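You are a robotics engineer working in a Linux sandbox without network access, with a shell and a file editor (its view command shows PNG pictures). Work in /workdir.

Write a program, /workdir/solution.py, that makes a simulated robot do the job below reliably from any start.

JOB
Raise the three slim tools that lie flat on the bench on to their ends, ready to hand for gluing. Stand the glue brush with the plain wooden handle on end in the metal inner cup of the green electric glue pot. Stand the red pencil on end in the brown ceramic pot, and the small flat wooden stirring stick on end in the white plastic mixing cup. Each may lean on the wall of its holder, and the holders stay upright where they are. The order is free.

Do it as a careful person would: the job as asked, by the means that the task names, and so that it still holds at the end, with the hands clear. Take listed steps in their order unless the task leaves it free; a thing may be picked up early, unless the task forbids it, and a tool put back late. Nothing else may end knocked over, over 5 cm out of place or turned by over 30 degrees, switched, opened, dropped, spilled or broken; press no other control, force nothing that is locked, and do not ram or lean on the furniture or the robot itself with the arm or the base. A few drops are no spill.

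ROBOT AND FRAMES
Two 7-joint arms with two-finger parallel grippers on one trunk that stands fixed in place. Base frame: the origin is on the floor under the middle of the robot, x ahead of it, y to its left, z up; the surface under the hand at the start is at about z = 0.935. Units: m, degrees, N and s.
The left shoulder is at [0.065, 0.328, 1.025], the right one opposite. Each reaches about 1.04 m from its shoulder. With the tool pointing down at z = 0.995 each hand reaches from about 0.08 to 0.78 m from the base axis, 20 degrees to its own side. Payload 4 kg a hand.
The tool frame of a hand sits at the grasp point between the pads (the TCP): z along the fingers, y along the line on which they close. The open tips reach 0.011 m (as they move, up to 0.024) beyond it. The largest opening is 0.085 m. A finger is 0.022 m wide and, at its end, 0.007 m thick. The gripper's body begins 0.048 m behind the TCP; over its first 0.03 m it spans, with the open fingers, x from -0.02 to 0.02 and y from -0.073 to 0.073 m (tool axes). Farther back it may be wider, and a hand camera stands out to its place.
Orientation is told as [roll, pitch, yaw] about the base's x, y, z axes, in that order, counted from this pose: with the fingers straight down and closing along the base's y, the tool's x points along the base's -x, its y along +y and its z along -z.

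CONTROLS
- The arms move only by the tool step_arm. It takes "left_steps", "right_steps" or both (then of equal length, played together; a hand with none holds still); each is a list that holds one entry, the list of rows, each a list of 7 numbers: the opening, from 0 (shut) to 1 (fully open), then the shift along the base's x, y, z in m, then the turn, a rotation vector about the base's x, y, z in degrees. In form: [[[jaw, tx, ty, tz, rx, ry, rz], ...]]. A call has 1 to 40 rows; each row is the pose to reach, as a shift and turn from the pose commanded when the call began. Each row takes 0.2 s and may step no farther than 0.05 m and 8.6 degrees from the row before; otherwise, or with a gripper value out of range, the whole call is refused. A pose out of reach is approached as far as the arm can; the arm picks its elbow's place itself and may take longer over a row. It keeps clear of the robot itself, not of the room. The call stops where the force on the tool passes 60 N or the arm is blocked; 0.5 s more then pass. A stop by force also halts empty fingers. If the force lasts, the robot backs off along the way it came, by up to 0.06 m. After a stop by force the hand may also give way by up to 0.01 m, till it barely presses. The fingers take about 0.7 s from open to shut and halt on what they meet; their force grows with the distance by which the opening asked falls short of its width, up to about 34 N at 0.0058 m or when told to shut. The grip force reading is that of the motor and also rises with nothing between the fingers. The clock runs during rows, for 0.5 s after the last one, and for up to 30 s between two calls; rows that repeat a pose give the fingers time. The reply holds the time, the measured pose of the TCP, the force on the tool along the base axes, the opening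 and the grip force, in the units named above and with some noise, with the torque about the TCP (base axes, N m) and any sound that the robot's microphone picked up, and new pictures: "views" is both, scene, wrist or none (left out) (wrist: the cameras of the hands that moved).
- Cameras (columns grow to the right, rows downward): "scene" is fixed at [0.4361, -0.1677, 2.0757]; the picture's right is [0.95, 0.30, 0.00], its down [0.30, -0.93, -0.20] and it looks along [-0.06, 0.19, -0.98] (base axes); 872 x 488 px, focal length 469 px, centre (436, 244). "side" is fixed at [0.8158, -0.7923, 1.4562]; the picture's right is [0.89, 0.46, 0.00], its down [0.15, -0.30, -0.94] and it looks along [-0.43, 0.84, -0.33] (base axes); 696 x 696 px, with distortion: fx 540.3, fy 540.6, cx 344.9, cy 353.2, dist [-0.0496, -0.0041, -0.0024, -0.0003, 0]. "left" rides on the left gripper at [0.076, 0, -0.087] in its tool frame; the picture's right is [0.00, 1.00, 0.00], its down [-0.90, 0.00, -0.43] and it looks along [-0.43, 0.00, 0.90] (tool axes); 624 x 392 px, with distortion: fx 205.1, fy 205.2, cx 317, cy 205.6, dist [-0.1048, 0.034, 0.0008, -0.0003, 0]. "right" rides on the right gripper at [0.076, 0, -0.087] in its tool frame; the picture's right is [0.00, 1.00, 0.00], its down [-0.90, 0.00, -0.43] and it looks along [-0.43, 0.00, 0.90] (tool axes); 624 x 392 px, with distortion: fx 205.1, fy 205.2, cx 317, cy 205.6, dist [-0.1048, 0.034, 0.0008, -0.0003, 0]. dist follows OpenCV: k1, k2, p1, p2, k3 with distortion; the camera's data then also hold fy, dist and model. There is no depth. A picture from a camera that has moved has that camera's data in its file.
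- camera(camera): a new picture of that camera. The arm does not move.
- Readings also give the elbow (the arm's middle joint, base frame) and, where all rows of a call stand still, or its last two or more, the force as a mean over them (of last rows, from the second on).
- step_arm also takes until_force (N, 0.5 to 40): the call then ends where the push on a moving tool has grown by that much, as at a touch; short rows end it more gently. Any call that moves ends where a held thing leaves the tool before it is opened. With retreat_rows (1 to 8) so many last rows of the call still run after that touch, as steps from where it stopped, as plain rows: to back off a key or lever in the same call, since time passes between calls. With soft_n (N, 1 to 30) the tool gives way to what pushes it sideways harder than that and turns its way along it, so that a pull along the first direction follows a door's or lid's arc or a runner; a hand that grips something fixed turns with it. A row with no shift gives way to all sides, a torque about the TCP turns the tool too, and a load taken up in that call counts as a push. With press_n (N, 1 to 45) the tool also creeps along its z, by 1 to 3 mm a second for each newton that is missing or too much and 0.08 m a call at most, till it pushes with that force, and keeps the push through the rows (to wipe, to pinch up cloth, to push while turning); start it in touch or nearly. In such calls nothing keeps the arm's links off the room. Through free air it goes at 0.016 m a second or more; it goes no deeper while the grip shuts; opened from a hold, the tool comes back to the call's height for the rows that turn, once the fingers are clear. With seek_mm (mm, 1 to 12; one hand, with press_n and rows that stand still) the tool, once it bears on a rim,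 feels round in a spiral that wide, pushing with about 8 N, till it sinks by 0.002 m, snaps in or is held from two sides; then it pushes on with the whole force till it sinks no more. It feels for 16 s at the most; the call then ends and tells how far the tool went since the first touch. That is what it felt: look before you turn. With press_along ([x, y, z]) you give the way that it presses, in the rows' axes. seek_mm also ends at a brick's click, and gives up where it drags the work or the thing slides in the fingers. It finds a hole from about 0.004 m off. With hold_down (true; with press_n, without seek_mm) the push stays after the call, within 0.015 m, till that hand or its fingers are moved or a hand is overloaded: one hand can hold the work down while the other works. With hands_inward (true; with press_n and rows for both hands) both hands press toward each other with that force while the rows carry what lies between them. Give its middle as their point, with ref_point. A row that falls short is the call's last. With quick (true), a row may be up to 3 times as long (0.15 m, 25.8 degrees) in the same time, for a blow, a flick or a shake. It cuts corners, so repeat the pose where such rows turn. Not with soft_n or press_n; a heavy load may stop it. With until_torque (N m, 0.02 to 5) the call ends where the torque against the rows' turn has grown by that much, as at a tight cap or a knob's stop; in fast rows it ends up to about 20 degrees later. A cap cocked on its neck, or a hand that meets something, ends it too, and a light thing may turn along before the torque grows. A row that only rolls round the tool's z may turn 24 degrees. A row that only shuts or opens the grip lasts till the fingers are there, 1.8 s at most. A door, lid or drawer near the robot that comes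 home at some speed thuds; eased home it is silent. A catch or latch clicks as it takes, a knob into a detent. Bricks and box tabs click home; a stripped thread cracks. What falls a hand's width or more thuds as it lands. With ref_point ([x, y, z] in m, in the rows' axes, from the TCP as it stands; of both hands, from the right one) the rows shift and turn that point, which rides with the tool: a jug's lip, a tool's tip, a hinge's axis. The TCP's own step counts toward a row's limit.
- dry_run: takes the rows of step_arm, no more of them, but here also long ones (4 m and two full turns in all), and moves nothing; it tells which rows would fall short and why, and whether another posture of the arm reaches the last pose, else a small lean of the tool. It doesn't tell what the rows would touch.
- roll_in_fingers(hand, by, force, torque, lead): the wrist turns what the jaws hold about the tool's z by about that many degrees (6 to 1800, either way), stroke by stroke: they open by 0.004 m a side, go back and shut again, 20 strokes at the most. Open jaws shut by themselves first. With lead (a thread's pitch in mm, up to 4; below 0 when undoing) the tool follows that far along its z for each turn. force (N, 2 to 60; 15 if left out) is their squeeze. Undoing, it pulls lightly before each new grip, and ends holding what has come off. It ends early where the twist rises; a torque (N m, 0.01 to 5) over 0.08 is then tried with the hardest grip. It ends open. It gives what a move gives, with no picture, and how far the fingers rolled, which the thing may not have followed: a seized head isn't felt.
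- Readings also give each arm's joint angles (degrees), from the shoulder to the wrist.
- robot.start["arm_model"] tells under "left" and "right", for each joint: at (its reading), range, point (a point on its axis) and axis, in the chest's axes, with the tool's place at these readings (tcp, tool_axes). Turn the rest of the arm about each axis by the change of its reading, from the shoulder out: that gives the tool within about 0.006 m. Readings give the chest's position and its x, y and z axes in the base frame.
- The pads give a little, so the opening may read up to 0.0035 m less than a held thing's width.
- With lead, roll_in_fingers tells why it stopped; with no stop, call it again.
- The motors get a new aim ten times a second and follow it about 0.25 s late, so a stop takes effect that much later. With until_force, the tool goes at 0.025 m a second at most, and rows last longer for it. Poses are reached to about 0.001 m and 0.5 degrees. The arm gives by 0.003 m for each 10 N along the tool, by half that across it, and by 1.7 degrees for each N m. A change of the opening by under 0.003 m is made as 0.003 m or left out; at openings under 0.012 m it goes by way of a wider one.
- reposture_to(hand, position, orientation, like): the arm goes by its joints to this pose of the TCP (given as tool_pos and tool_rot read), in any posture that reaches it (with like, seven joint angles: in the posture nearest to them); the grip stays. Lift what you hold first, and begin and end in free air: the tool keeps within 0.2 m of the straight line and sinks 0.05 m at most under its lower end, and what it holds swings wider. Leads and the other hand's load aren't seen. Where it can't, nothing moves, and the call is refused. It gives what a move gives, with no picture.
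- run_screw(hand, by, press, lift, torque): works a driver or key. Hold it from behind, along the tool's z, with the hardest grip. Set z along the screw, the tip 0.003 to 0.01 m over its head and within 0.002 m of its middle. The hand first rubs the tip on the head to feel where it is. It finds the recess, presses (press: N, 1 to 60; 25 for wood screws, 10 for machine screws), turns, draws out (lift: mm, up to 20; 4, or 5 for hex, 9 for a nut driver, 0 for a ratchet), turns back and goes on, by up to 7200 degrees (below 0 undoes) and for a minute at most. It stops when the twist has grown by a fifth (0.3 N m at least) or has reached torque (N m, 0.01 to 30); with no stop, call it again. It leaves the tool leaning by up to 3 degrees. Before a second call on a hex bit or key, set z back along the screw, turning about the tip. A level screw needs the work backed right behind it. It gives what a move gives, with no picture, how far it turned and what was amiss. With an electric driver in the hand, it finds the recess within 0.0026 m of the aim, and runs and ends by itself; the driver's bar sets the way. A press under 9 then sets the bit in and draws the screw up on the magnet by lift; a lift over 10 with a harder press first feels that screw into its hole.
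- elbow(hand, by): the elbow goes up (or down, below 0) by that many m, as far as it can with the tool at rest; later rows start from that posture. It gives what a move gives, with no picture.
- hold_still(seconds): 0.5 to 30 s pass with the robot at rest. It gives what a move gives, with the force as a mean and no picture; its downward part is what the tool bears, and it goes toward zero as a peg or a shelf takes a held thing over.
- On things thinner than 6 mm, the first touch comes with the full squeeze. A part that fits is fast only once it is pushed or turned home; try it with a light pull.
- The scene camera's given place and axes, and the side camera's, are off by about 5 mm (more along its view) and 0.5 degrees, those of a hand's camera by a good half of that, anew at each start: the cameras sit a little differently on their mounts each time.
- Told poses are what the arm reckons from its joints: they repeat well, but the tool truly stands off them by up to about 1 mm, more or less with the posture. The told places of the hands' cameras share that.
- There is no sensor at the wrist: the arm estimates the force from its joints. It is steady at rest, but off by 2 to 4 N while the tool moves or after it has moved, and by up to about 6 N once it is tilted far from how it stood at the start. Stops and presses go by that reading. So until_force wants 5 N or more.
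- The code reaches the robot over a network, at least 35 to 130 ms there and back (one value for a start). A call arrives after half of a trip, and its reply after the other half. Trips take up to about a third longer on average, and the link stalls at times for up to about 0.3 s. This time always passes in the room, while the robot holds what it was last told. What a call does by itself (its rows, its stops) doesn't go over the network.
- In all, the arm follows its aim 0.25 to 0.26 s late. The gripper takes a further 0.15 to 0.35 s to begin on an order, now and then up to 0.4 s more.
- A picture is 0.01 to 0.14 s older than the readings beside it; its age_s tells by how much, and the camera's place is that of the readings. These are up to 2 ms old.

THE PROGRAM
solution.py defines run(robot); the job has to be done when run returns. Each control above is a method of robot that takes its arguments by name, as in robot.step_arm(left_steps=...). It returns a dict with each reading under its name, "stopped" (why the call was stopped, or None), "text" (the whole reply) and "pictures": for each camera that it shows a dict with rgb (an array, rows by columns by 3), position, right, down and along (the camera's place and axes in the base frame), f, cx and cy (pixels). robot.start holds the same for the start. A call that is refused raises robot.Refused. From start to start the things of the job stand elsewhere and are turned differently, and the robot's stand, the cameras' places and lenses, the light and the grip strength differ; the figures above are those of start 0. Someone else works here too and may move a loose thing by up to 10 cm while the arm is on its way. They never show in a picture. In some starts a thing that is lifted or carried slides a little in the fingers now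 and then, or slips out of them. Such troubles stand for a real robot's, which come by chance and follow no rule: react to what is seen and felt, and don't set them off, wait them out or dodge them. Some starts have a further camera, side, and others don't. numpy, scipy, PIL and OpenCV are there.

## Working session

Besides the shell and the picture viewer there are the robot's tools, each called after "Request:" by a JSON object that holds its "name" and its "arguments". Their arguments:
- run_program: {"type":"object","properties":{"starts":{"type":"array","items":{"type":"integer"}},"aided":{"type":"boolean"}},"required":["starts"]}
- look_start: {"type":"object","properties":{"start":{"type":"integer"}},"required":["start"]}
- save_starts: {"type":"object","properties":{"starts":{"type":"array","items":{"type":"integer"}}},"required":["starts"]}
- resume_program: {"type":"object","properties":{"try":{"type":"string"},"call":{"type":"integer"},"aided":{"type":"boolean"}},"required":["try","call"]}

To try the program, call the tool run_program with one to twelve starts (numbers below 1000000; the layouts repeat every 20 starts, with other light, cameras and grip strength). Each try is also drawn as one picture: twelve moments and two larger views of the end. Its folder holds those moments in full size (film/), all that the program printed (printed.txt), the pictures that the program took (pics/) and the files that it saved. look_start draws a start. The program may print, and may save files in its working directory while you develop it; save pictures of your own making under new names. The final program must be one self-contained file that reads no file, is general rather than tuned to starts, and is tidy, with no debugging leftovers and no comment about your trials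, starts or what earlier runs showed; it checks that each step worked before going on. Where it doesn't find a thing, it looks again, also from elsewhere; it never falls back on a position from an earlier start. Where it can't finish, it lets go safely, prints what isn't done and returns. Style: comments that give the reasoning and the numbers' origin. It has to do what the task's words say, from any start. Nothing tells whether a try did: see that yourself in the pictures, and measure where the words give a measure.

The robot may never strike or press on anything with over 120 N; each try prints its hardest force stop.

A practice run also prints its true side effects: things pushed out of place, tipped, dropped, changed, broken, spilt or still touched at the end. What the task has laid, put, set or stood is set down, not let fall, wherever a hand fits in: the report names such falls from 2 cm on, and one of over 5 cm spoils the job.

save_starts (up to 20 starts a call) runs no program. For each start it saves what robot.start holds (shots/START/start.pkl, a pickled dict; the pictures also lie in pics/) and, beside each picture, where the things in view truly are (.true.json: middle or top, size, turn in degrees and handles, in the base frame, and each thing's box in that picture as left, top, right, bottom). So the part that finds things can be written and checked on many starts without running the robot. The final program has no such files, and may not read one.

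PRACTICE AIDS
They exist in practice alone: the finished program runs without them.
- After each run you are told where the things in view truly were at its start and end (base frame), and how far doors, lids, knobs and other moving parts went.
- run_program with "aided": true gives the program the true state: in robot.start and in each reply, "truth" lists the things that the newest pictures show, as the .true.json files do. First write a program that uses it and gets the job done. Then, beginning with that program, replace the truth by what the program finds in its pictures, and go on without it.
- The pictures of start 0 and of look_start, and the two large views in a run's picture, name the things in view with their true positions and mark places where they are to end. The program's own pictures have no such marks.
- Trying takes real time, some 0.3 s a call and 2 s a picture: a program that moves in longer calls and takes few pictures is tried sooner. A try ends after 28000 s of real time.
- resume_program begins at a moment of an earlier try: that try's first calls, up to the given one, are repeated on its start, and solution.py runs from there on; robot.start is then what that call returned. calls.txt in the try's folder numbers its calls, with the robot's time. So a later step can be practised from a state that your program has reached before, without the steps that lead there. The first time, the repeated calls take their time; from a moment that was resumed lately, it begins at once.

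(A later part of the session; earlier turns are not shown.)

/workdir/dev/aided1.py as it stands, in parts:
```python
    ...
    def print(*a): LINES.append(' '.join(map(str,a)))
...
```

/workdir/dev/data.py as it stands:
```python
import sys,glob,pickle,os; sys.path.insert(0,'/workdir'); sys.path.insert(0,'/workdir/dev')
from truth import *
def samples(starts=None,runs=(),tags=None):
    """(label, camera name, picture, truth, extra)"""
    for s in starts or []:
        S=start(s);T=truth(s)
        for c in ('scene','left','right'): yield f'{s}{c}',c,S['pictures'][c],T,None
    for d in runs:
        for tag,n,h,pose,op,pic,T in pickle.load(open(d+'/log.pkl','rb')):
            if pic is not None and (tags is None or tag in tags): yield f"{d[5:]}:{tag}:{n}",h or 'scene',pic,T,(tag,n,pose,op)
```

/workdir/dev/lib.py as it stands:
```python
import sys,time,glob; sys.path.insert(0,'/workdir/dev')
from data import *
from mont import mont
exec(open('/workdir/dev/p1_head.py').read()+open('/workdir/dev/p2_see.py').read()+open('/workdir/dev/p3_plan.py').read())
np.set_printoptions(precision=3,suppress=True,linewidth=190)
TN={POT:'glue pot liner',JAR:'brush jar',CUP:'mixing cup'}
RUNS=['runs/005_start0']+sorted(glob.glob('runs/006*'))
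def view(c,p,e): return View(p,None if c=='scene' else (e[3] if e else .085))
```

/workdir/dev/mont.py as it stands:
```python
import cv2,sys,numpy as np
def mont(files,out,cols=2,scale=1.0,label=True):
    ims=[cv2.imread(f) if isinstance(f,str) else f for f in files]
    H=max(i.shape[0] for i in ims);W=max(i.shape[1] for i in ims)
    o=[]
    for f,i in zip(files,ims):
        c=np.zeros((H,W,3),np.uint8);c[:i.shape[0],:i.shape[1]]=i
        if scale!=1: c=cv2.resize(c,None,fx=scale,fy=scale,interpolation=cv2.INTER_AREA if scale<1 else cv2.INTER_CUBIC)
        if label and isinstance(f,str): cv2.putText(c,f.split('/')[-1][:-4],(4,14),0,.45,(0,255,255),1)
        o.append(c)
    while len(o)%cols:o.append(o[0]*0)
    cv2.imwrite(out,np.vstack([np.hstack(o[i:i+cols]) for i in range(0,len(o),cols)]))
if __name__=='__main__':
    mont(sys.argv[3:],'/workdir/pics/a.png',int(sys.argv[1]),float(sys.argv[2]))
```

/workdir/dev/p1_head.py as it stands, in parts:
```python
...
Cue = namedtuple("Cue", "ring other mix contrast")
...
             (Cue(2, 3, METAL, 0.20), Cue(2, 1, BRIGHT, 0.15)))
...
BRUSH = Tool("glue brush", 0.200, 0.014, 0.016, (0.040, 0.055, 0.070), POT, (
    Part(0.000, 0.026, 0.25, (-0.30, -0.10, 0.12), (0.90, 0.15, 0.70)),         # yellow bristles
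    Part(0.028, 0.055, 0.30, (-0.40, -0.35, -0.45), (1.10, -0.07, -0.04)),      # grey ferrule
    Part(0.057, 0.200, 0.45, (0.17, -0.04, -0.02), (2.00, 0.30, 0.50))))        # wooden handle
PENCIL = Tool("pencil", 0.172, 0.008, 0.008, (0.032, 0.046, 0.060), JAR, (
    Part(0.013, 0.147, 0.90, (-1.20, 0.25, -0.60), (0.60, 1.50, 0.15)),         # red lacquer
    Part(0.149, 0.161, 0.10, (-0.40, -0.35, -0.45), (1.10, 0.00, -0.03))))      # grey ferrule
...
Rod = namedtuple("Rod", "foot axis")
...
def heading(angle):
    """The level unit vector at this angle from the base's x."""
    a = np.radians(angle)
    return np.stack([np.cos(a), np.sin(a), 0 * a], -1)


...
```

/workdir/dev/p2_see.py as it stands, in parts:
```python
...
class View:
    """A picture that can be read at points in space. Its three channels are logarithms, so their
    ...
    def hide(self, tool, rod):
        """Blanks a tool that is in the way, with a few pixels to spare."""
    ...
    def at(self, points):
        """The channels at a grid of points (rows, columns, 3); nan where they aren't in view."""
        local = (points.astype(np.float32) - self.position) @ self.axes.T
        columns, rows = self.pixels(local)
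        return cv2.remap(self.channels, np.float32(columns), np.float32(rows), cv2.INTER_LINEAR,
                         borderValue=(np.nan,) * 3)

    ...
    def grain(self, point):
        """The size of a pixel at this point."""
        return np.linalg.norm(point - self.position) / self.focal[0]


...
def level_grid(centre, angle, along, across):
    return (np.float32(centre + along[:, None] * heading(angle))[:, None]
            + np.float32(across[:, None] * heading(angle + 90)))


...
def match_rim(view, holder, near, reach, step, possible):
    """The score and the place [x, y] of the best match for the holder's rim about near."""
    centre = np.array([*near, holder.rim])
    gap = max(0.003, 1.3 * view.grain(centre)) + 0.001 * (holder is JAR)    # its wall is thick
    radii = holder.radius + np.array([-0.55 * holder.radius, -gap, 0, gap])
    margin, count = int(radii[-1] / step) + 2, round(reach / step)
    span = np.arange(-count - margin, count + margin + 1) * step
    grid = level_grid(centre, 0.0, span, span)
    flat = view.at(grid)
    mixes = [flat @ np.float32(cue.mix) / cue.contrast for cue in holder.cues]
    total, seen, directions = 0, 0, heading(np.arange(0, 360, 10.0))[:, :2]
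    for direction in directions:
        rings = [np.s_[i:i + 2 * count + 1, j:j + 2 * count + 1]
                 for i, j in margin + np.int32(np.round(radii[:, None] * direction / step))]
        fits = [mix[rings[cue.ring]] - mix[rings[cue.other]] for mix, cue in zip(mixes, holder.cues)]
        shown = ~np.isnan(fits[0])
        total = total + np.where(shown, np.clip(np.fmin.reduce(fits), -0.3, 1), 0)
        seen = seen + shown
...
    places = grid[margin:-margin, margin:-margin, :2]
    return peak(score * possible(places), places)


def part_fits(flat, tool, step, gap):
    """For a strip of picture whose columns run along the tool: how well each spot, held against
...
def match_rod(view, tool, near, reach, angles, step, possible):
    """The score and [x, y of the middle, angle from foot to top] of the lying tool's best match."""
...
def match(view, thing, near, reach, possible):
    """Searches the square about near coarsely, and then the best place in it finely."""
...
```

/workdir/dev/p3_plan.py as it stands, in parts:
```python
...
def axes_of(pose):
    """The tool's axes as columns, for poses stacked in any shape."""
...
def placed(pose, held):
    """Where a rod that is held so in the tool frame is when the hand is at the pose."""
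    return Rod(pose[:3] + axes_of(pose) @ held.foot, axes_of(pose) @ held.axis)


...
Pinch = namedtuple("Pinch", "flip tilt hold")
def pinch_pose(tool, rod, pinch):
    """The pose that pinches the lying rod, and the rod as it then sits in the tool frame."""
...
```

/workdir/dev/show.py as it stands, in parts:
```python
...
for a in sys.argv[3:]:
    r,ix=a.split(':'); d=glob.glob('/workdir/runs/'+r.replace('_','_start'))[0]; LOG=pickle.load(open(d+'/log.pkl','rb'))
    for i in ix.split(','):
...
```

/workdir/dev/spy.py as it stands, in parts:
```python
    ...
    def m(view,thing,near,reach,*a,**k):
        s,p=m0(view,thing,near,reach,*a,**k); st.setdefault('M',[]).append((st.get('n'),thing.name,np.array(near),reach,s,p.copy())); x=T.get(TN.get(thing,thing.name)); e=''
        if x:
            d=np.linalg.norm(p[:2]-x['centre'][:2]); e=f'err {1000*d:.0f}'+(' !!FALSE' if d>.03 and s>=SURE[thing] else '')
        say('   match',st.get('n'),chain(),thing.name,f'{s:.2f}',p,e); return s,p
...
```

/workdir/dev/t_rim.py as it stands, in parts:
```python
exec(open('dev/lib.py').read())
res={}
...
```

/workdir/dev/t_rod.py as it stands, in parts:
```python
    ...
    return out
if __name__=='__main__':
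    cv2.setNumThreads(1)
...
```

View /workdir/pics/a.png

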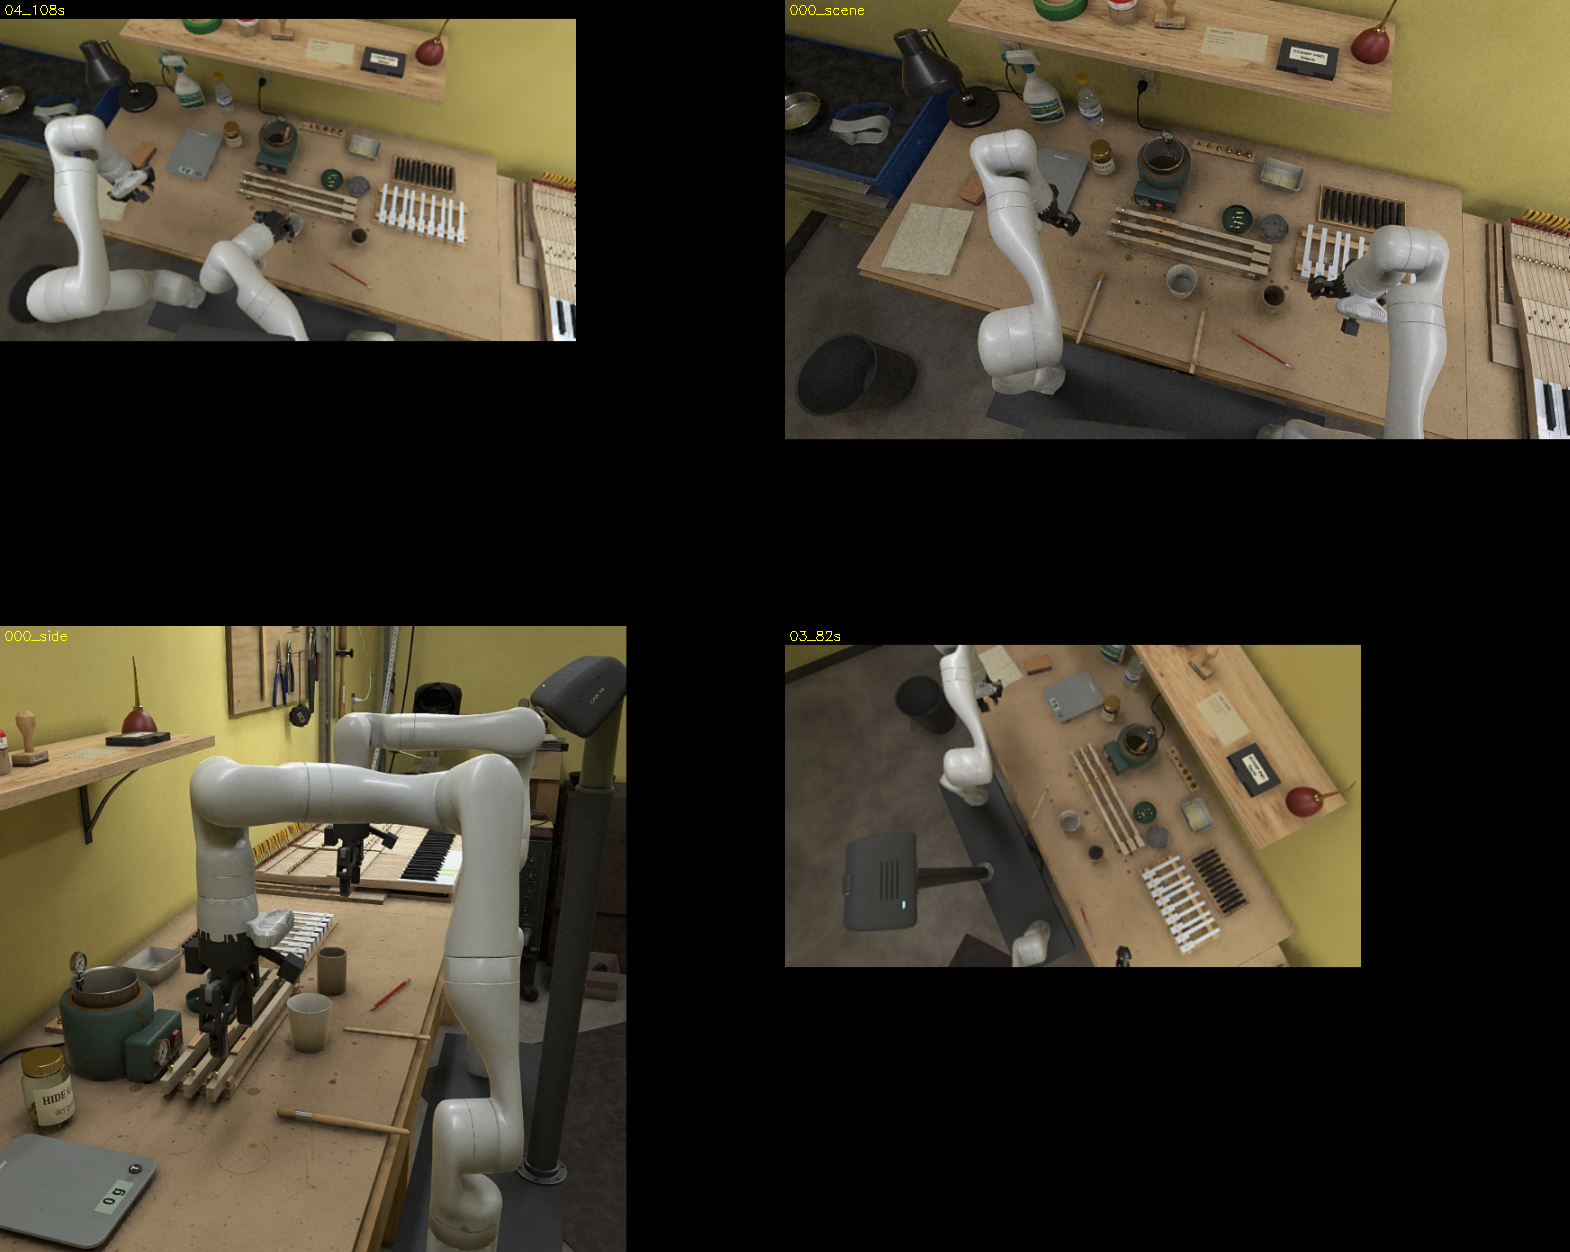

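```bash
cd /workdir; cat > /tmp/v.py <<'E'
exec(open('dev/lib.py').read())
al=lambda p:True
LOG=pickle.load(open('runs/008_start14/log.pkl','rb')); M=pickle.load(open('runs/008_start14/matches.pkl','rb'))
for i in (19,20,21):
    tag,n,h,pose,op,pic,T=LOG[i]; v=View(pic,op); m=[m for m in M if m[0]==i and m[1]=='pencil'][0]
    print(m,T['pencil']['centre'],T['pencil']['yaw'])
    s,p=match_rod(v,PENCIL,m[2],m[3],np.arange(0,360,4.),.0025,al); print(' coarse',s,p)
    c=np.array(T['pencil']['centre']); g=level_grid(c,7.,np.arange(-.1,.1,.004),np.arange(-.03,.03,.0007))
    fl=v.at(g)
    for part,fit in part_fits(fl,PENCIL,.0007,.003): print('  ',''.join(str(int(9*x)) for x in fit[:,25:60].max(1)))
E
python3 /tmp/v.py
cat > dev/t_pot.py <<'E'
exec(open('dev/lib.py').read())
al=lambda p:True
D=[]
for d in sorted(glob.glob('runs/00[789]*')):
  k=0
  for i,(tag,n,h,pose,op,pic,T) in enumerate(pickle.load(open(d+'/log.pkl','rb'))):
    c=np.array(T[TN[POT]]['centre'][:2]) if TN[POT] in T else None
    if h and c is not None and np.linalg.norm(c-pose[:2])<.25 and ('bring' in tag or 'locate' in tag) and k<3:
        v=View(pic,op); k+=1
        if 'bring' in tag:
            t=BRUSH; cc=(np.array(T[n]['centre'])-pose[:3])@axes_of(pose)
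            best=min([pinch_pose(t,Rod(np.zeros(3),heading(0.)),Pinch(0,a,b))[1] for a in (0,15,30) for b in t.holds],key=lambda r:np.linalg.norm(r.foot+r.axis*t.length/2-cc))
            v.hide(t,placed(pose,best))
        D.append((f'{d[5:]}:{i}',v,c,.2))
for l,cam,p,T,e in samples(range(20)):
    if cam=='scene': D.append((l,View(p),np.array(T[TN[POT]]['centre'][:2]),.4))
def ev(H):
    o=[]
    for l,v,c,r in D:
        s,p=match(v,H,c,.03,al); f,_=match(v,H,c,r,lambda p:(np.linalg.norm(p-c,axis=-1)>.04)&(p[...,0]>.4)); o.append((s,f,np.linalg.norm(p-c),r))
    o=np.array(o); w=o[:,3]<.3
    return f'wrist pos {np.percentile(o[w,0],[0,10,50])} neg {o[w,1].max():.2f} err {1000*np.percentile(o[w,2],[50,100])} | scene pos {np.percentile(o[~w,0],[0,10,50])} neg {o[~w,1].max():.2f}'
if __name__=='__main__':
  src=open('dev/p2_see.py').read()
  for g in (.003,.005):
    exec(src.replace("gap = max(0.003, 1.3 * view.grain(centre)) +",f"gap = max({g}, 1.3 * view.grain(centre)) +"))
    for cues in ((Cue(2,3,METAL,.2),Cue(2,1,BRIGHT,.15)),(Cue(2,3,METAL,.1),Cue(2,1,BRIGHT,.08)),(Cue(2,3,METAL,.15),Cue(2,0,BRIGHT,.15)),(Cue(2,3,METAL,.15),Cue(2,0,BRIGHT,.15),Cue(2,1,BRIGHT,.05))):
        print(g,[tuple(c) for c in cues][1:],ev(POT._replace(cues=cues)))
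E
python3 dev/t_pot.py
```

```text
(19, 'pencil', array([ 0.356, -0.257], dtype=float32), 0.13, np.float32(0.74180776), array([ 0.381, -0.258,  7.68 ], dtype=float32)) [0.36, -0.254, 0.939] -173.0
 coarse 0.80314535 [ 0.386 -0.258  8.   ]
   00000199999999999353599999999999999999999000020000
   77778766554456655999995556557765555456557799655667
(20, 'pencil', array([ 0.381, -0.258], dtype=float32), 0.06, np.float32(0.8564958), array([ 0.361, -0.26 ,  8.208], dtype=float32)) [0.36, -0.254, 0.939] -173.0
 coarse 0.8254385 [ 0.363 -0.261  8.   ]
   22222222222222299999999999999999999999999400045222
   22222222222222266555655599955565555766665598743578
(21, 'pencil', array([ 0.361, -0.26 ], dtype=float32), 0.13, np.float32(1.0), array([ 0.36 , -0.262,  7.121], dtype=float32)) [0.36, -0.254, 0.939] -173.0
 coarse 0.7658319 [ 0.359 -0.261  8.   ]
   22222229999999999999999999999999999999999000020000
   22222276665666555565558999967666555555556599545677
0.003 [(2, 1, (1, 0, 0), 0.15)] wrist pos [0.302 0.481 0.632] neg 0.25 err [3.064 8.078] | scene pos [0.453 0.739 0.859] neg 0.36
0.003 [(2, 1, (1, 0, 0), 0.08)] wrist pos [0.376 0.565 0.665] neg 0.35 err [2.783 8.078] | scene pos [0.483 0.77  0.896] neg 0.43
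0.003 [(2, 0, (1, 0, 0), 0.15)] wrist pos [0.338 0.522 0.74 ] neg 0.48 err [ 3.66  22.411] | scene pos [0.498 0.708 0.82 ] neg 0.73
0.003 [(2, 0, (1, 0, 0), 0.15), (2, 1, (1, 0, 0), 0.05)] wrist pos [0.207 0.362 0.593] neg 0.21 err [2.999 8.078] | scene pos [0.469 0.653 0.816] neg 0.24
0.005 [(2, 1, (1, 0, 0), 0.15)] wrist pos [0.487 0.573 0.716] neg 0.31 err [3.239 8.054] | scene pos [0.509 0.659 0.85 ] neg 0.51
0.005 [(2, 1, (1, 0, 0), 0.08)] wrist pos [0.555 0.609 0.748] neg 0.42 err [3.227 7.994] | scene pos [0.541 0.695 0.887] neg 0.55
0.005 [(2, 0, (1, 0, 0), 0.15)] wrist pos [0.388 0.469 0.718] neg 0.53 err [ 3.583 33.541] | scene pos [0.552 0.738 0.808] neg 0.73
0.005 [(2, 0, (1, 0, 0), 0.15), (2, 1, (1, 0, 0), 0.05)] wrist pos [0.212 0.466 0.653] neg 0.33 err [3.14  8.078] | scene pos [0.522 0.643 0.787] neg 0.53
```

Request:
{"name": "save_starts", "arguments": {"starts": [20,21,22,23,24,25,26,27,28,29,30,31,32,33,34,35,36,37,38,39]}}

```text
shots/20: start.pkl, pics/000_scene.true.json, pics/000_right.true.json, pics/000_left.true.json, pics/000_side.true.json
shots/21: start.pkl, pics/000_scene.true.json, pics/000_right.true.json, pics/000_left.true.json, pics/000_side.true.json
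shots/22: start.pkl, pics/000_scene.true.json, pics/000_right.true.json, pics/000_left.true.json, pics/000_side.true.json
shots/23: start.pkl, pics/000_scene.true.json, pics/000_right.true.json, pics/000_left.true.json, pics/000_side.true.json
shots/24: start.pkl, pics/000_scene.true.json, pics/000_right.true.json, pics/000_left.true.json, pics/000_side.true.json
shots/25: start.pkl, pics/000_scene.true.json, pics/000_right.true.json, pics/000_left.true.json, pics/000_side.true.json
shots/26: start.pkl, pics/000_scene.true.json, pics/000_right.true.json, pics/000_left.true.json, pics/000_side.true.json
shots/27: start.pkl, pics/000_scene.true.json, pics/000_right.true.json, pics/000_left.true.json, pics/000_side.true.json
shots/28: start.pkl, pics/000_scene.true.json, pics/000_right.true.json, pics/000_left.true.json, pics/000_side.true.json
shots/29: start.pkl, pics/000_scene.true.json, pics/000_right.true.json, pics/000_left.true.json, pics/000_side.true.json
shots/30: start.pkl, pics/000_scene.true.json, pics/000_right.true.json, pics/000_left.true.json, pics/000_side.true.json
shots/31: start.pkl, pics/000_scene.true.json, pics/000_right.true.json, pics/000_left.true.json, pics/000_side.true.json
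shots/32: start.pkl, pics/000_scene.true.json, pics/000_right.true.json, pics/000_left.true.json, pics/000_side.true.json
shots/33: start.pkl, pics/000_scene.true.json, pics/000_right.true.json, pics/000_left.true.json, pics/000_side.true.json
shots/34: start.pkl, pics/000_scene.true.json, pics/000_right.true.json, pics/000_left.true.json, pics/000_side.true.json
shots/35: start.pkl, pics/000_scene.true.json, pics/000_right.true.json, pics/000_left.true.json, pics/000_side.true.json
shots/36: start.pkl, pics/000_scene.true.json, pics/000_right.true.json, pics/000_left.true.json, pics/000_side.true.json
shots/37: start.pkl, pics/000_scene.true.json, pics/000_right.true.json, pics/000_left.true.json, pics/000_side.true.json
shots/38: start.pkl, pics/000_scene.true.json, pics/000_right.true.json, pics/000_left.true.json, pics/000_side.true.json
shots/39: start.pkl, pics/000_scene.true.json, pics/000_right.true.json, pics/000_left.true.json, pics/000_side.true.json
```

Request:
{"name": "save_starts", "arguments": {"starts": [40,41,42,43,44,45,46,47,48,49,50,51,52,53,54,55,56,57,58,59]}}

```text
shots/40: start.pkl, pics/000_scene.true.json, pics/000_right.true.json, pics/000_left.true.json, pics/000_side.true.json
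shots/41: start.pkl, pics/000_scene.true.json, pics/000_right.true.json, pics/000_left.true.json, pics/000_side.true.json
shots/42: start.pkl, pics/000_scene.true.json, pics/000_right.true.json, pics/000_left.true.json, pics/000_side.true.json
shots/43: start.pkl, pics/000_scene.true.json, pics/000_right.true.json, pics/000_left.true.json, pics/000_side.true.json
shots/44: start.pkl, pics/000_scene.true.json, pics/000_right.true.json, pics/000_left.true.json, pics/000_side.true.json
shots/45: start.pkl, pics/000_scene.true.json, pics/000_right.true.json, pics/000_left.true.json, pics/000_side.true.json
shots/46: start.pkl, pics/000_scene.true.json, pics/000_right.true.json, pics/000_left.true.json, pics/000_side.true.json
shots/47: start.pkl, pics/000_scene.true.json, pics/000_right.true.json, pics/000_left.true.json, pics/000_side.true.json
shots/48: start.pkl, pics/000_scene.true.json, pics/000_right.true.json, pics/000_left.true.json, pics/000_side.true.json
shots/49: start.pkl, pics/000_scene.true.json, pics/000_right.true.json, pics/000_left.true.json, pics/000_side.true.json
shots/50: start.pkl, pics/000_scene.true.json, pics/000_right.true.json, pics/000_left.true.json, pics/000_side.true.json
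shots/51: start.pkl, pics/000_scene.true.json, pics/000_right.true.json, pics/000_left.true.json, pics/000_side.true.json
shots/52: start.pkl, pics/000_scene.true.json, pics/000_right.true.json, pics/000_left.true.json, pics/000_side.true.json
shots/53: start.pkl, pics/000_scene.true.json, pics/000_right.true.json, pics/000_left.true.json, pics/000_side.true.json
shots/54: start.pkl, pics/000_scene.true.json, pics/000_right.true.json, pics/000_left.true.json, pics/000_side.true.json
shots/55: start.pkl, pics/000_scene.true.json, pics/000_right.true.json, pics/000_left.true.json, pics/000_side.true.json
shots/56: start.pkl, pics/000_scene.true.json, pics/000_right.true.json, pics/000_left.true.json, pics/000_side.true.json
shots/57: start.pkl, pics/000_scene.true.json, pics/000_right.true.json, pics/000_left.true.json, pics/000_side.true.json
shots/58: start.pkl, pics/000_scene.true.json, pics/000_right.true.json, pics/000_left.true.json, pics/000_side.true.json
shots/59: start.pkl, pics/000_scene.true.json, pics/000_right.true.json, pics/000_left.true.json, pics/000_side.true.json
```

```bash
cd /workdir && ls && ls dev runs && cat dev/build.sh && wc -l dev/p*.py && cat dev/p1_head.py dev/p2_see.py
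```

```text
__pycache__
dev
pics
runs
shots
solution.py
start0
truth.py
dev:
aided1.py
base0.py
build.sh
cam.py
clean.py
data.py
ed.py
fitctl.py
kin0.py
lib.py
mont.py
p1_head.py
p2_see.py
p3_plan.py
p4_move.py
p5_job.py
show.py
spy.py
sum1.py
t_plan.py
t_plan2.py
t_pot.py
t_rim.py
t_rod.py

runs:
002_start0
003_start0
004_start0
005_start0
006_start1
006_start2
006_start3
006_start4
006_start5
006_start6
006_start7
006_start8
007_start10
007_start9
008_start11
008_start12
008_start13
008_start14
008_start15
008_start16
008_start17
008_start6
#!/bin/bash
cd /workdir
cat dev/p1_head.py dev/p2_see.py dev/p3_plan.py dev/p4_move.py dev/p5_job.py > dev/clean.py
if [ "$1" = clean ]; then cp dev/clean.py solution.py; else
cat dev/clean.py dev/spy.py > solution.py; python3 -c "print('EXPERIMENT='+repr(open('$1').read() if '$1' else ''))" >> solution.py; fi
python3 -m py_compile solution.py && wc -l solution.py
   78 dev/p1_head.py
  184 dev/p2_see.py
  326 dev/p3_plan.py
  119 dev/p4_move.py
  268 dev/p5_job.py
  975 total
"""Stand the glue brush, the pencil and the stirring stick on end in their holders.

For each tool: find it and its holder, plan a pinch near its upper end, look again from close by,
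grip, swing it upright, look at tool and holder once more, lower it to the holder's floor, let go
and see that it stands. All lengths are in m, all angles in degrees, places in the base frame.
"""
import itertools
from collections import namedtuple

import cv2
import numpy as np
from scipy import ndimage, optimize
from scipy.spatial.transform import Rotation

# ---------------------------------------------------------------------------------------------
# The things. Sizes are those of the things themselves; every place is found in the pictures.
# ---------------------------------------------------------------------------------------------
BENCH = 0.935                   # height of the bench top, from the task
UP = np.array([0.0, 0.0, 1.0])

# A cue compares two rings about a holder's axis at the height of its rim (0: well inside, 1: just
# inside, 2: the rim, 3: just outside). The first exceeds the second by so much in this mix of the
# channels (bright, red, yellow). Each figure is about half of what pictures usually show.
Cue = namedtuple("Cue", "ring other mix contrast")
BRIGHT, WARM, METAL = (1, 0, 0), (0, 1, 1), (1, -2, -2)

# radius and rim: of the mouth. floor: height of the inside floor. A tool is let go with its foot
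# off the axis by offset, close to the wall, and leaning on toward it by lean, so that it all but
# touches the rim. So steep, its foot doesn't slide away, as it would from the middle.
Holder = namedtuple("Holder", "name radius rim floor lean offset cues")
POT = Holder("glue pot", 0.0535, BENCH + 0.150, BENCH + 0.0535, 8.5, 0.029,     # a thin bright ring
             (Cue(2, 3, METAL, 0.20), Cue(2, 1, BRIGHT, 0.15)))
JAR = Holder("brown pot", 0.028, BENCH + 0.085, BENCH + 0.005, 5.7, 0.012,      # a dark disc
             (Cue(2, 1, BRIGHT, 0.55), Cue(2, 0, BRIGHT, 0.55)))
CUP = Holder("mixing cup", 0.038, BENCH + 0.085, BENCH + 0.005, 8.5, 0.020,     # grey, bright rim
             (Cue(3, 1, WARM, 0.15), Cue(2, 3, METAL, 0.30), Cue(2, 0, BRIGHT, 0.10)))

# A part of a tool reaches from begin to end, counted from the foot. It differs from the bench on
# both its sides by low to high in the channels (bright, red, yellow), and has this share in a match.
Part = namedtuple("Part", "begin end share low high")

# holds: distances from the middle, toward the upper end, at which the tool may be pinched.
Tool = namedtuple("Tool", "name length width thick holds holder parts")
BRUSH = Tool("glue brush", 0.200, 0.014, 0.016, (0.040, 0.055, 0.070), POT, (
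    Part(0.000, 0.026, 0.25, (-0.30, -0.10, 0.12), (0.90, 0.15, 0.70)),         # yellow bristles
    Part(0.028, 0.055, 0.30, (-0.40, -0.35, -0.45), (1.10, -0.07, -0.04)),      # grey ferrule
    Part(0.057, 0.200, 0.45, (0.17, -0.04, -0.02), (2.00, 0.30, 0.50))))        # wooden handle
PENCIL = Tool("pencil", 0.172, 0.008, 0.008, (0.032, 0.046, 0.060), JAR, (
    Part(0.013, 0.147, 0.90, (-1.20, 0.25, -0.60), (0.60, 1.50, 0.15)),         # red lacquer
    Part(0.149, 0.161, 0.10, (-0.40, -0.35, -0.45), (1.10, 0.00, -0.03))))      # grey ferrule
STICK = Tool("stirring stick", 0.160, 0.012, 0.006, (0.034, 0.047, 0.060), CUP, (
    Part(0.000, 0.160, 1.00, (0.17, -0.06, -0.08), (0.60, 0.05, 0.06)),))       # pale wood
TOOLS = (BRUSH, STICK, PENCIL)

# A tool in space: its lower end (the brush's bristles) and the unit vector from there to its top.
Rod = namedtuple("Rod", "foot axis")


def unit(v):
    return v / np.linalg.norm(v, axis=-1, keepdims=True)


def heading(angle):
    """The level unit vector at this angle from the base's x."""
    a = np.radians(angle)
    return np.stack([np.cos(a), np.sin(a), 0 * a], -1)


def wrap(angle):
    return (angle + 180.0) % 360.0 - 180.0


def along_rod(rod, length, count):
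    """Evenly spaced points from foot to top; rods may be stacked along leading axes."""
    steps = np.linspace(0, length, count)[:, None]
    return rod.foot[..., None, :] + steps * rod.axis[..., None, :]


# ---------------------------------------------------------------------------------------------
# Seeing
# ---------------------------------------------------------------------------------------------
class View:
    """A picture that can be read at points in space. Its three channels are logarithms, so their
    differences between neighbouring places depend on neither exposure nor colour cast."""

    def __init__(self, picture, opening=None):
        self.position = np.array(picture["position"], np.float32)
        self.axes = np.array([picture["right"], picture["down"], picture["along"]], np.float32)
        self.focal = picture["f"], picture.get("fy", picture["f"])
        self.centre = picture["cx"], picture["cy"]
        self.lens = picture.get("dist", [0.0] * 5)
        r, g, b = np.moveaxis(np.log(picture["rgb"].astype(np.float32) + 8), -1, 0)
        self.channels = np.dstack([(r + g + b) / 3, r - g, g - b])      # bright, red, yellow
        if opening is not None:
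            self.hide_fingers(opening)

    def pixels(self, local):
        """Columns and rows of points given in the camera's axes."""
        depth = np.maximum(local[..., 2], 1e-3)
        x, y = local[..., 0] / depth, local[..., 1] / depth
        k1, k2, p1, p2, k3 = self.lens
        r = np.minimum(x * x + y * y, 4.5)      # beyond the corners the polynomial may fold back
        gain = 1 + r * (k1 + r * (k2 + r * k3)) + 2 * (p1 * y + p2 * x) * (r < 4.5)
        return (self.centre[0] + self.focal[0] * (x * gain + p2 * r),
                self.centre[1] + self.focal[1] * (y * gain + p1 * r))

    def hide_fingers(self, opening):
        """Blanks the hand's own fingers and palm. Their outline is measured in a hand's picture,
        in focal lengths from its centre; the fingers part by 4.5 of these for each m of opening."""
        rows, columns = np.indices(self.channels.shape[:2])
        aside = np.abs(columns - self.centre[0]) / self.focal[0] - 4.5 * opening
        down = (rows - self.centre[1]) / self.focal[1]
        edge = np.interp(aside, [0.11, 0.20, 0.37, 1.05], [0.10, 0.33, 0.35, 0.92])
        self.channels[((aside > -0.015) & (down > edge)) | (down > 0.72)] = np.nan

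    def hide(self, tool, rod):
        """Blanks a tool that is in the way, with a few pixels to spare."""
        mask = np.zeros(self.channels.shape[:2], np.uint8)
        for point in along_rod(rod, tool.length, 80):
            local = self.axes @ (point - self.position)
            size = 2.5 + self.focal[0] * tool.width / 2 / local[2]
            cv2.circle(mask, np.int32(np.round(self.pixels(local))).tolist(), round(size), 1, -1)
        self.channels[mask > 0] = np.nan
        return self

    def at(self, points):
        """The channels at a grid of points (rows, columns, 3); nan where they aren't in view."""
        local = (points.astype(np.float32) - self.position) @ self.axes.T
        columns, rows = self.pixels(local)
        return cv2.remap(self.channels, np.float32(columns), np.float32(rows), cv2.INTER_LINEAR,
                         borderValue=(np.nan,) * 3)

    def error(self, point):
        """How far off a place at a known height may be: the camera's place and aim are off by
        about 1.5 % of its distance, and a slanting view draws that out over the bench."""
        sight = self.position - point
        return 0.015 * np.linalg.norm(sight) / max(unit(sight)[2], 0.1) ** 2

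    def grain(self, point):
        """The size of a pixel at this point."""
        return np.linalg.norm(point - self.position) / self.focal[0]


UNSEEN = 0.3                    # what a hidden piece counts in a match that runs from 0 to 1
SOFT = (0.17, 0.08, 0.10)       # so far off a part's colours, it counts nothing


def level_grid(centre, angle, along, across):
    return (np.float32(centre + along[:, None] * heading(angle))[:, None]
            + np.float32(across[:, None] * heading(angle + 90)))


def peak(score, places):
    """The best score, and the middle of the places around it that score all but as well."""
    weight = np.maximum(0, score - score.max() + 0.02)
    regions = ndimage.label(weight > 0, np.ones((3,) * score.ndim))[0]
    top = regions == regions.flat[score.argmax()]
    return score.max(), weight[top] @ places[top] / weight[top].sum()


def match_rim(view, holder, near, reach, step, possible):
    """The score and the place [x, y] of the best match for the holder's rim about near."""
    centre = np.array([*near, holder.rim])
    gap = max(0.003, 1.3 * view.grain(centre)) + 0.001 * (holder is JAR)    # its wall is thick
    radii = holder.radius + np.array([-0.55 * holder.radius, -gap, 0, gap])
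    margin, count = int(radii[-1] / step) + 2, round(reach / step)
    span = np.arange(-count - margin, count + margin + 1) * step
    grid = level_grid(centre, 0.0, span, span)
    flat = view.at(grid)
    mixes = [flat @ np.float32(cue.mix) / cue.contrast for cue in holder.cues]
    total, seen, directions = 0, 0, heading(np.arange(0, 360, 10.0))[:, :2]
    for direction in directions:
        rings = [np.s_[i:i + 2 * count + 1, j:j + 2 * count + 1]
                 for i, j in margin + np.int32(np.round(radii[:, None] * direction / step))]
        fits = [mix[rings[cue.ring]] - mix[rings[cue.other]] for mix, cue in zip(mixes, holder.cues)]
        shown = ~np.isnan(fits[0])
        total = total + np.where(shown, np.clip(np.fmin.reduce(fits), -0.3, 1), 0)
        seen = seen + shown
    score = total / np.maximum(seen, 0.65 * len(directions))     # a part of the rim may be hidden
    places = grid[margin:-margin, margin:-margin, :2]
    return peak(score * possible(places), places)


def part_fits(flat, tool, step, gap):
    """For a strip of picture whose columns run along the tool: how well each spot, held against
    its two sides, looks like each of the tool's parts. The outermost columns are used up."""
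    flank = round((tool.width / 2 + gap) / step)
    core = np.ones(2 * int(0.25 * tool.width / step) + 1, np.float32)
    smooth = np.float32([0.25, 0.5, 0.25])
    middle = np.stack(cv2.split(cv2.sepFilter2D(flat, -1, core / len(core), smooth)))
    sides = np.stack(cv2.split(cv2.sepFilter2D(flat, -1, smooth, smooth)))
    left, right = (middle - np.roll(sides, shift, 2) for shift in (flank, -flank))
    least, most = np.minimum(left, right), np.maximum(left, right)
    most[0] = least[0]          # one side may lie in the tool's shadow
    for part in tool.parts:
        low, high, soft = np.float32([part.low, part.high, SOFT])[..., None, None]
        fit = np.clip(1 - (np.maximum(low - least, most - high) / soft).max(0), 0, 1)
        yield part, np.where(np.isnan(fit), np.float32(UNSEEN), fit)


def match_rod(view, tool, near, reach, angles, step, possible):
    """The score and [x, y of the middle, angle from foot to top] of the lying tool's best match."""
    centre = np.array([*near, BENCH + 0.7 * tool.thick])
    gap, pace = max(0.003, 1.3 * view.grain(centre)), 2 * step      # pace: along the tool
    half, beyond = round(tool.length / 2 / pace), round(0.016 / pace)
    count, margin = round(reach / pace), round((tool.width / 2 + gap) / step)
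    along = np.arange(-count - half - beyond, count + half + beyond + 1) * pace
    across = np.arange(-2 * count - margin, 2 * count + margin + 1) * step
    scores, places = [], []
    for angle in angles:
        grid, score = level_grid(centre, angle, along, across), 0
        for part, fit in part_fits(view.at(grid), tool, step, gap):
            first, last = (beyond + round(2 * half * at / tool.length) for at in (part.begin, part.end))
            # What runs on beyond the tool's end is something longer, like a piano key.
            windows = ([(first, last, part.share)] + [(0, first, -0.2)] * (part.begin == 0)
                       + [(last, last + beyond, -0.2)] * (part.end == tool.length))
            sums = np.cumsum(fit[:, margin:-margin], 0)
            for a, b, share in windows:
                score = score + (sums[b:][:2 * count + 1] - sums[a:][:2 * count + 1]) * share / (b - a)
        place = grid[half + beyond:-half - beyond, margin:-margin]
        place[..., 2] = angle
        scores.append(score * possible(place[..., :2]))
        places.append(place)
    return peak(np.array(scores), np.array(places))


def match(view, thing, near, reach, possible):
    """Searches the square about near coarsely, and then the best place in it finely."""
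    if isinstance(thing, Holder):
        place = match_rim(view, thing, near, reach, 0.002, possible)[1]
        return match_rim(view, thing, place, 0.004, 0.0005, possible)
    angles = np.arange(0, 180 if thing is STICK else 360, 4.0)
    place = match_rod(view, thing, near, reach, angles, 0.0025, possible)[1]
    return match_rod(view, thing, place[:2], 0.012, place[2] + np.arange(-4, 4.1, 0.5), 0.0007, possible)


def match_standing(view, tool, centre):
    """How well the picture shows the tool rising from its holder, however it leans on the rim.
    An upright tool is lit from the side and seen against anything, so all that is asked is a
    strip of its width and of one colour, wood's or lacquer's, that differs from both its sides."""
    holder = tool.holder
    inner, depth = holder.radius - tool.width / 2, holder.rim - holder.floor
    ring = heading(np.arange(0, 360, 5.0))
    feet = np.array([[x, y, 0] for x in np.linspace(-1, 1, 17) for y in np.linspace(-1, 1, 17)
                     if np.hypot(x, y) <= 1])
    rests = np.repeat(np.array([*centre, holder.rim]) + inner * ring, len(feet), 0)
    foot = np.tile(np.array([*centre, holder.floor]) + inner * feet, (len(ring), 1))
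    axis = unit(rests - foot)
    below = np.linalg.norm(rests - foot, axis=1, keepdims=True)
    steps = np.linspace(0.003, tool.length - 0.025 - below[:, 0], 16).T
    points = rests[:, None] + steps[..., None] * axis[:, None]
    side = unit(np.cross(axis, rests - view.position))[:, None] * (0.5 * tool.width + 0.003)
    middle, left, right = (view.at(points + k * side) for k in (0, 1, -1))
    scale = np.float32([0.25, 0.10, 0.10])
    apart = np.minimum(*[np.linalg.norm((middle - other) / scale, axis=-1) for other in (left, right)])
    drift = np.linalg.norm(np.diff(middle, axis=1, prepend=middle[:, 1:2]) / scale, axis=-1)
    red = middle[..., 1] - np.nanmedian(view.channels[..., 1])
    fit = np.minimum(np.clip(np.minimum(apart, 2 - drift), 0, 1), red > (0.25 if tool is PENCIL else -0.03))
    score = np.where(np.isnan(apart), UNSEEN, np.nan_to_num(fit)).mean(1)
    return score.max(), Rod(foot[score.argmax()], axis[score.argmax()])
```

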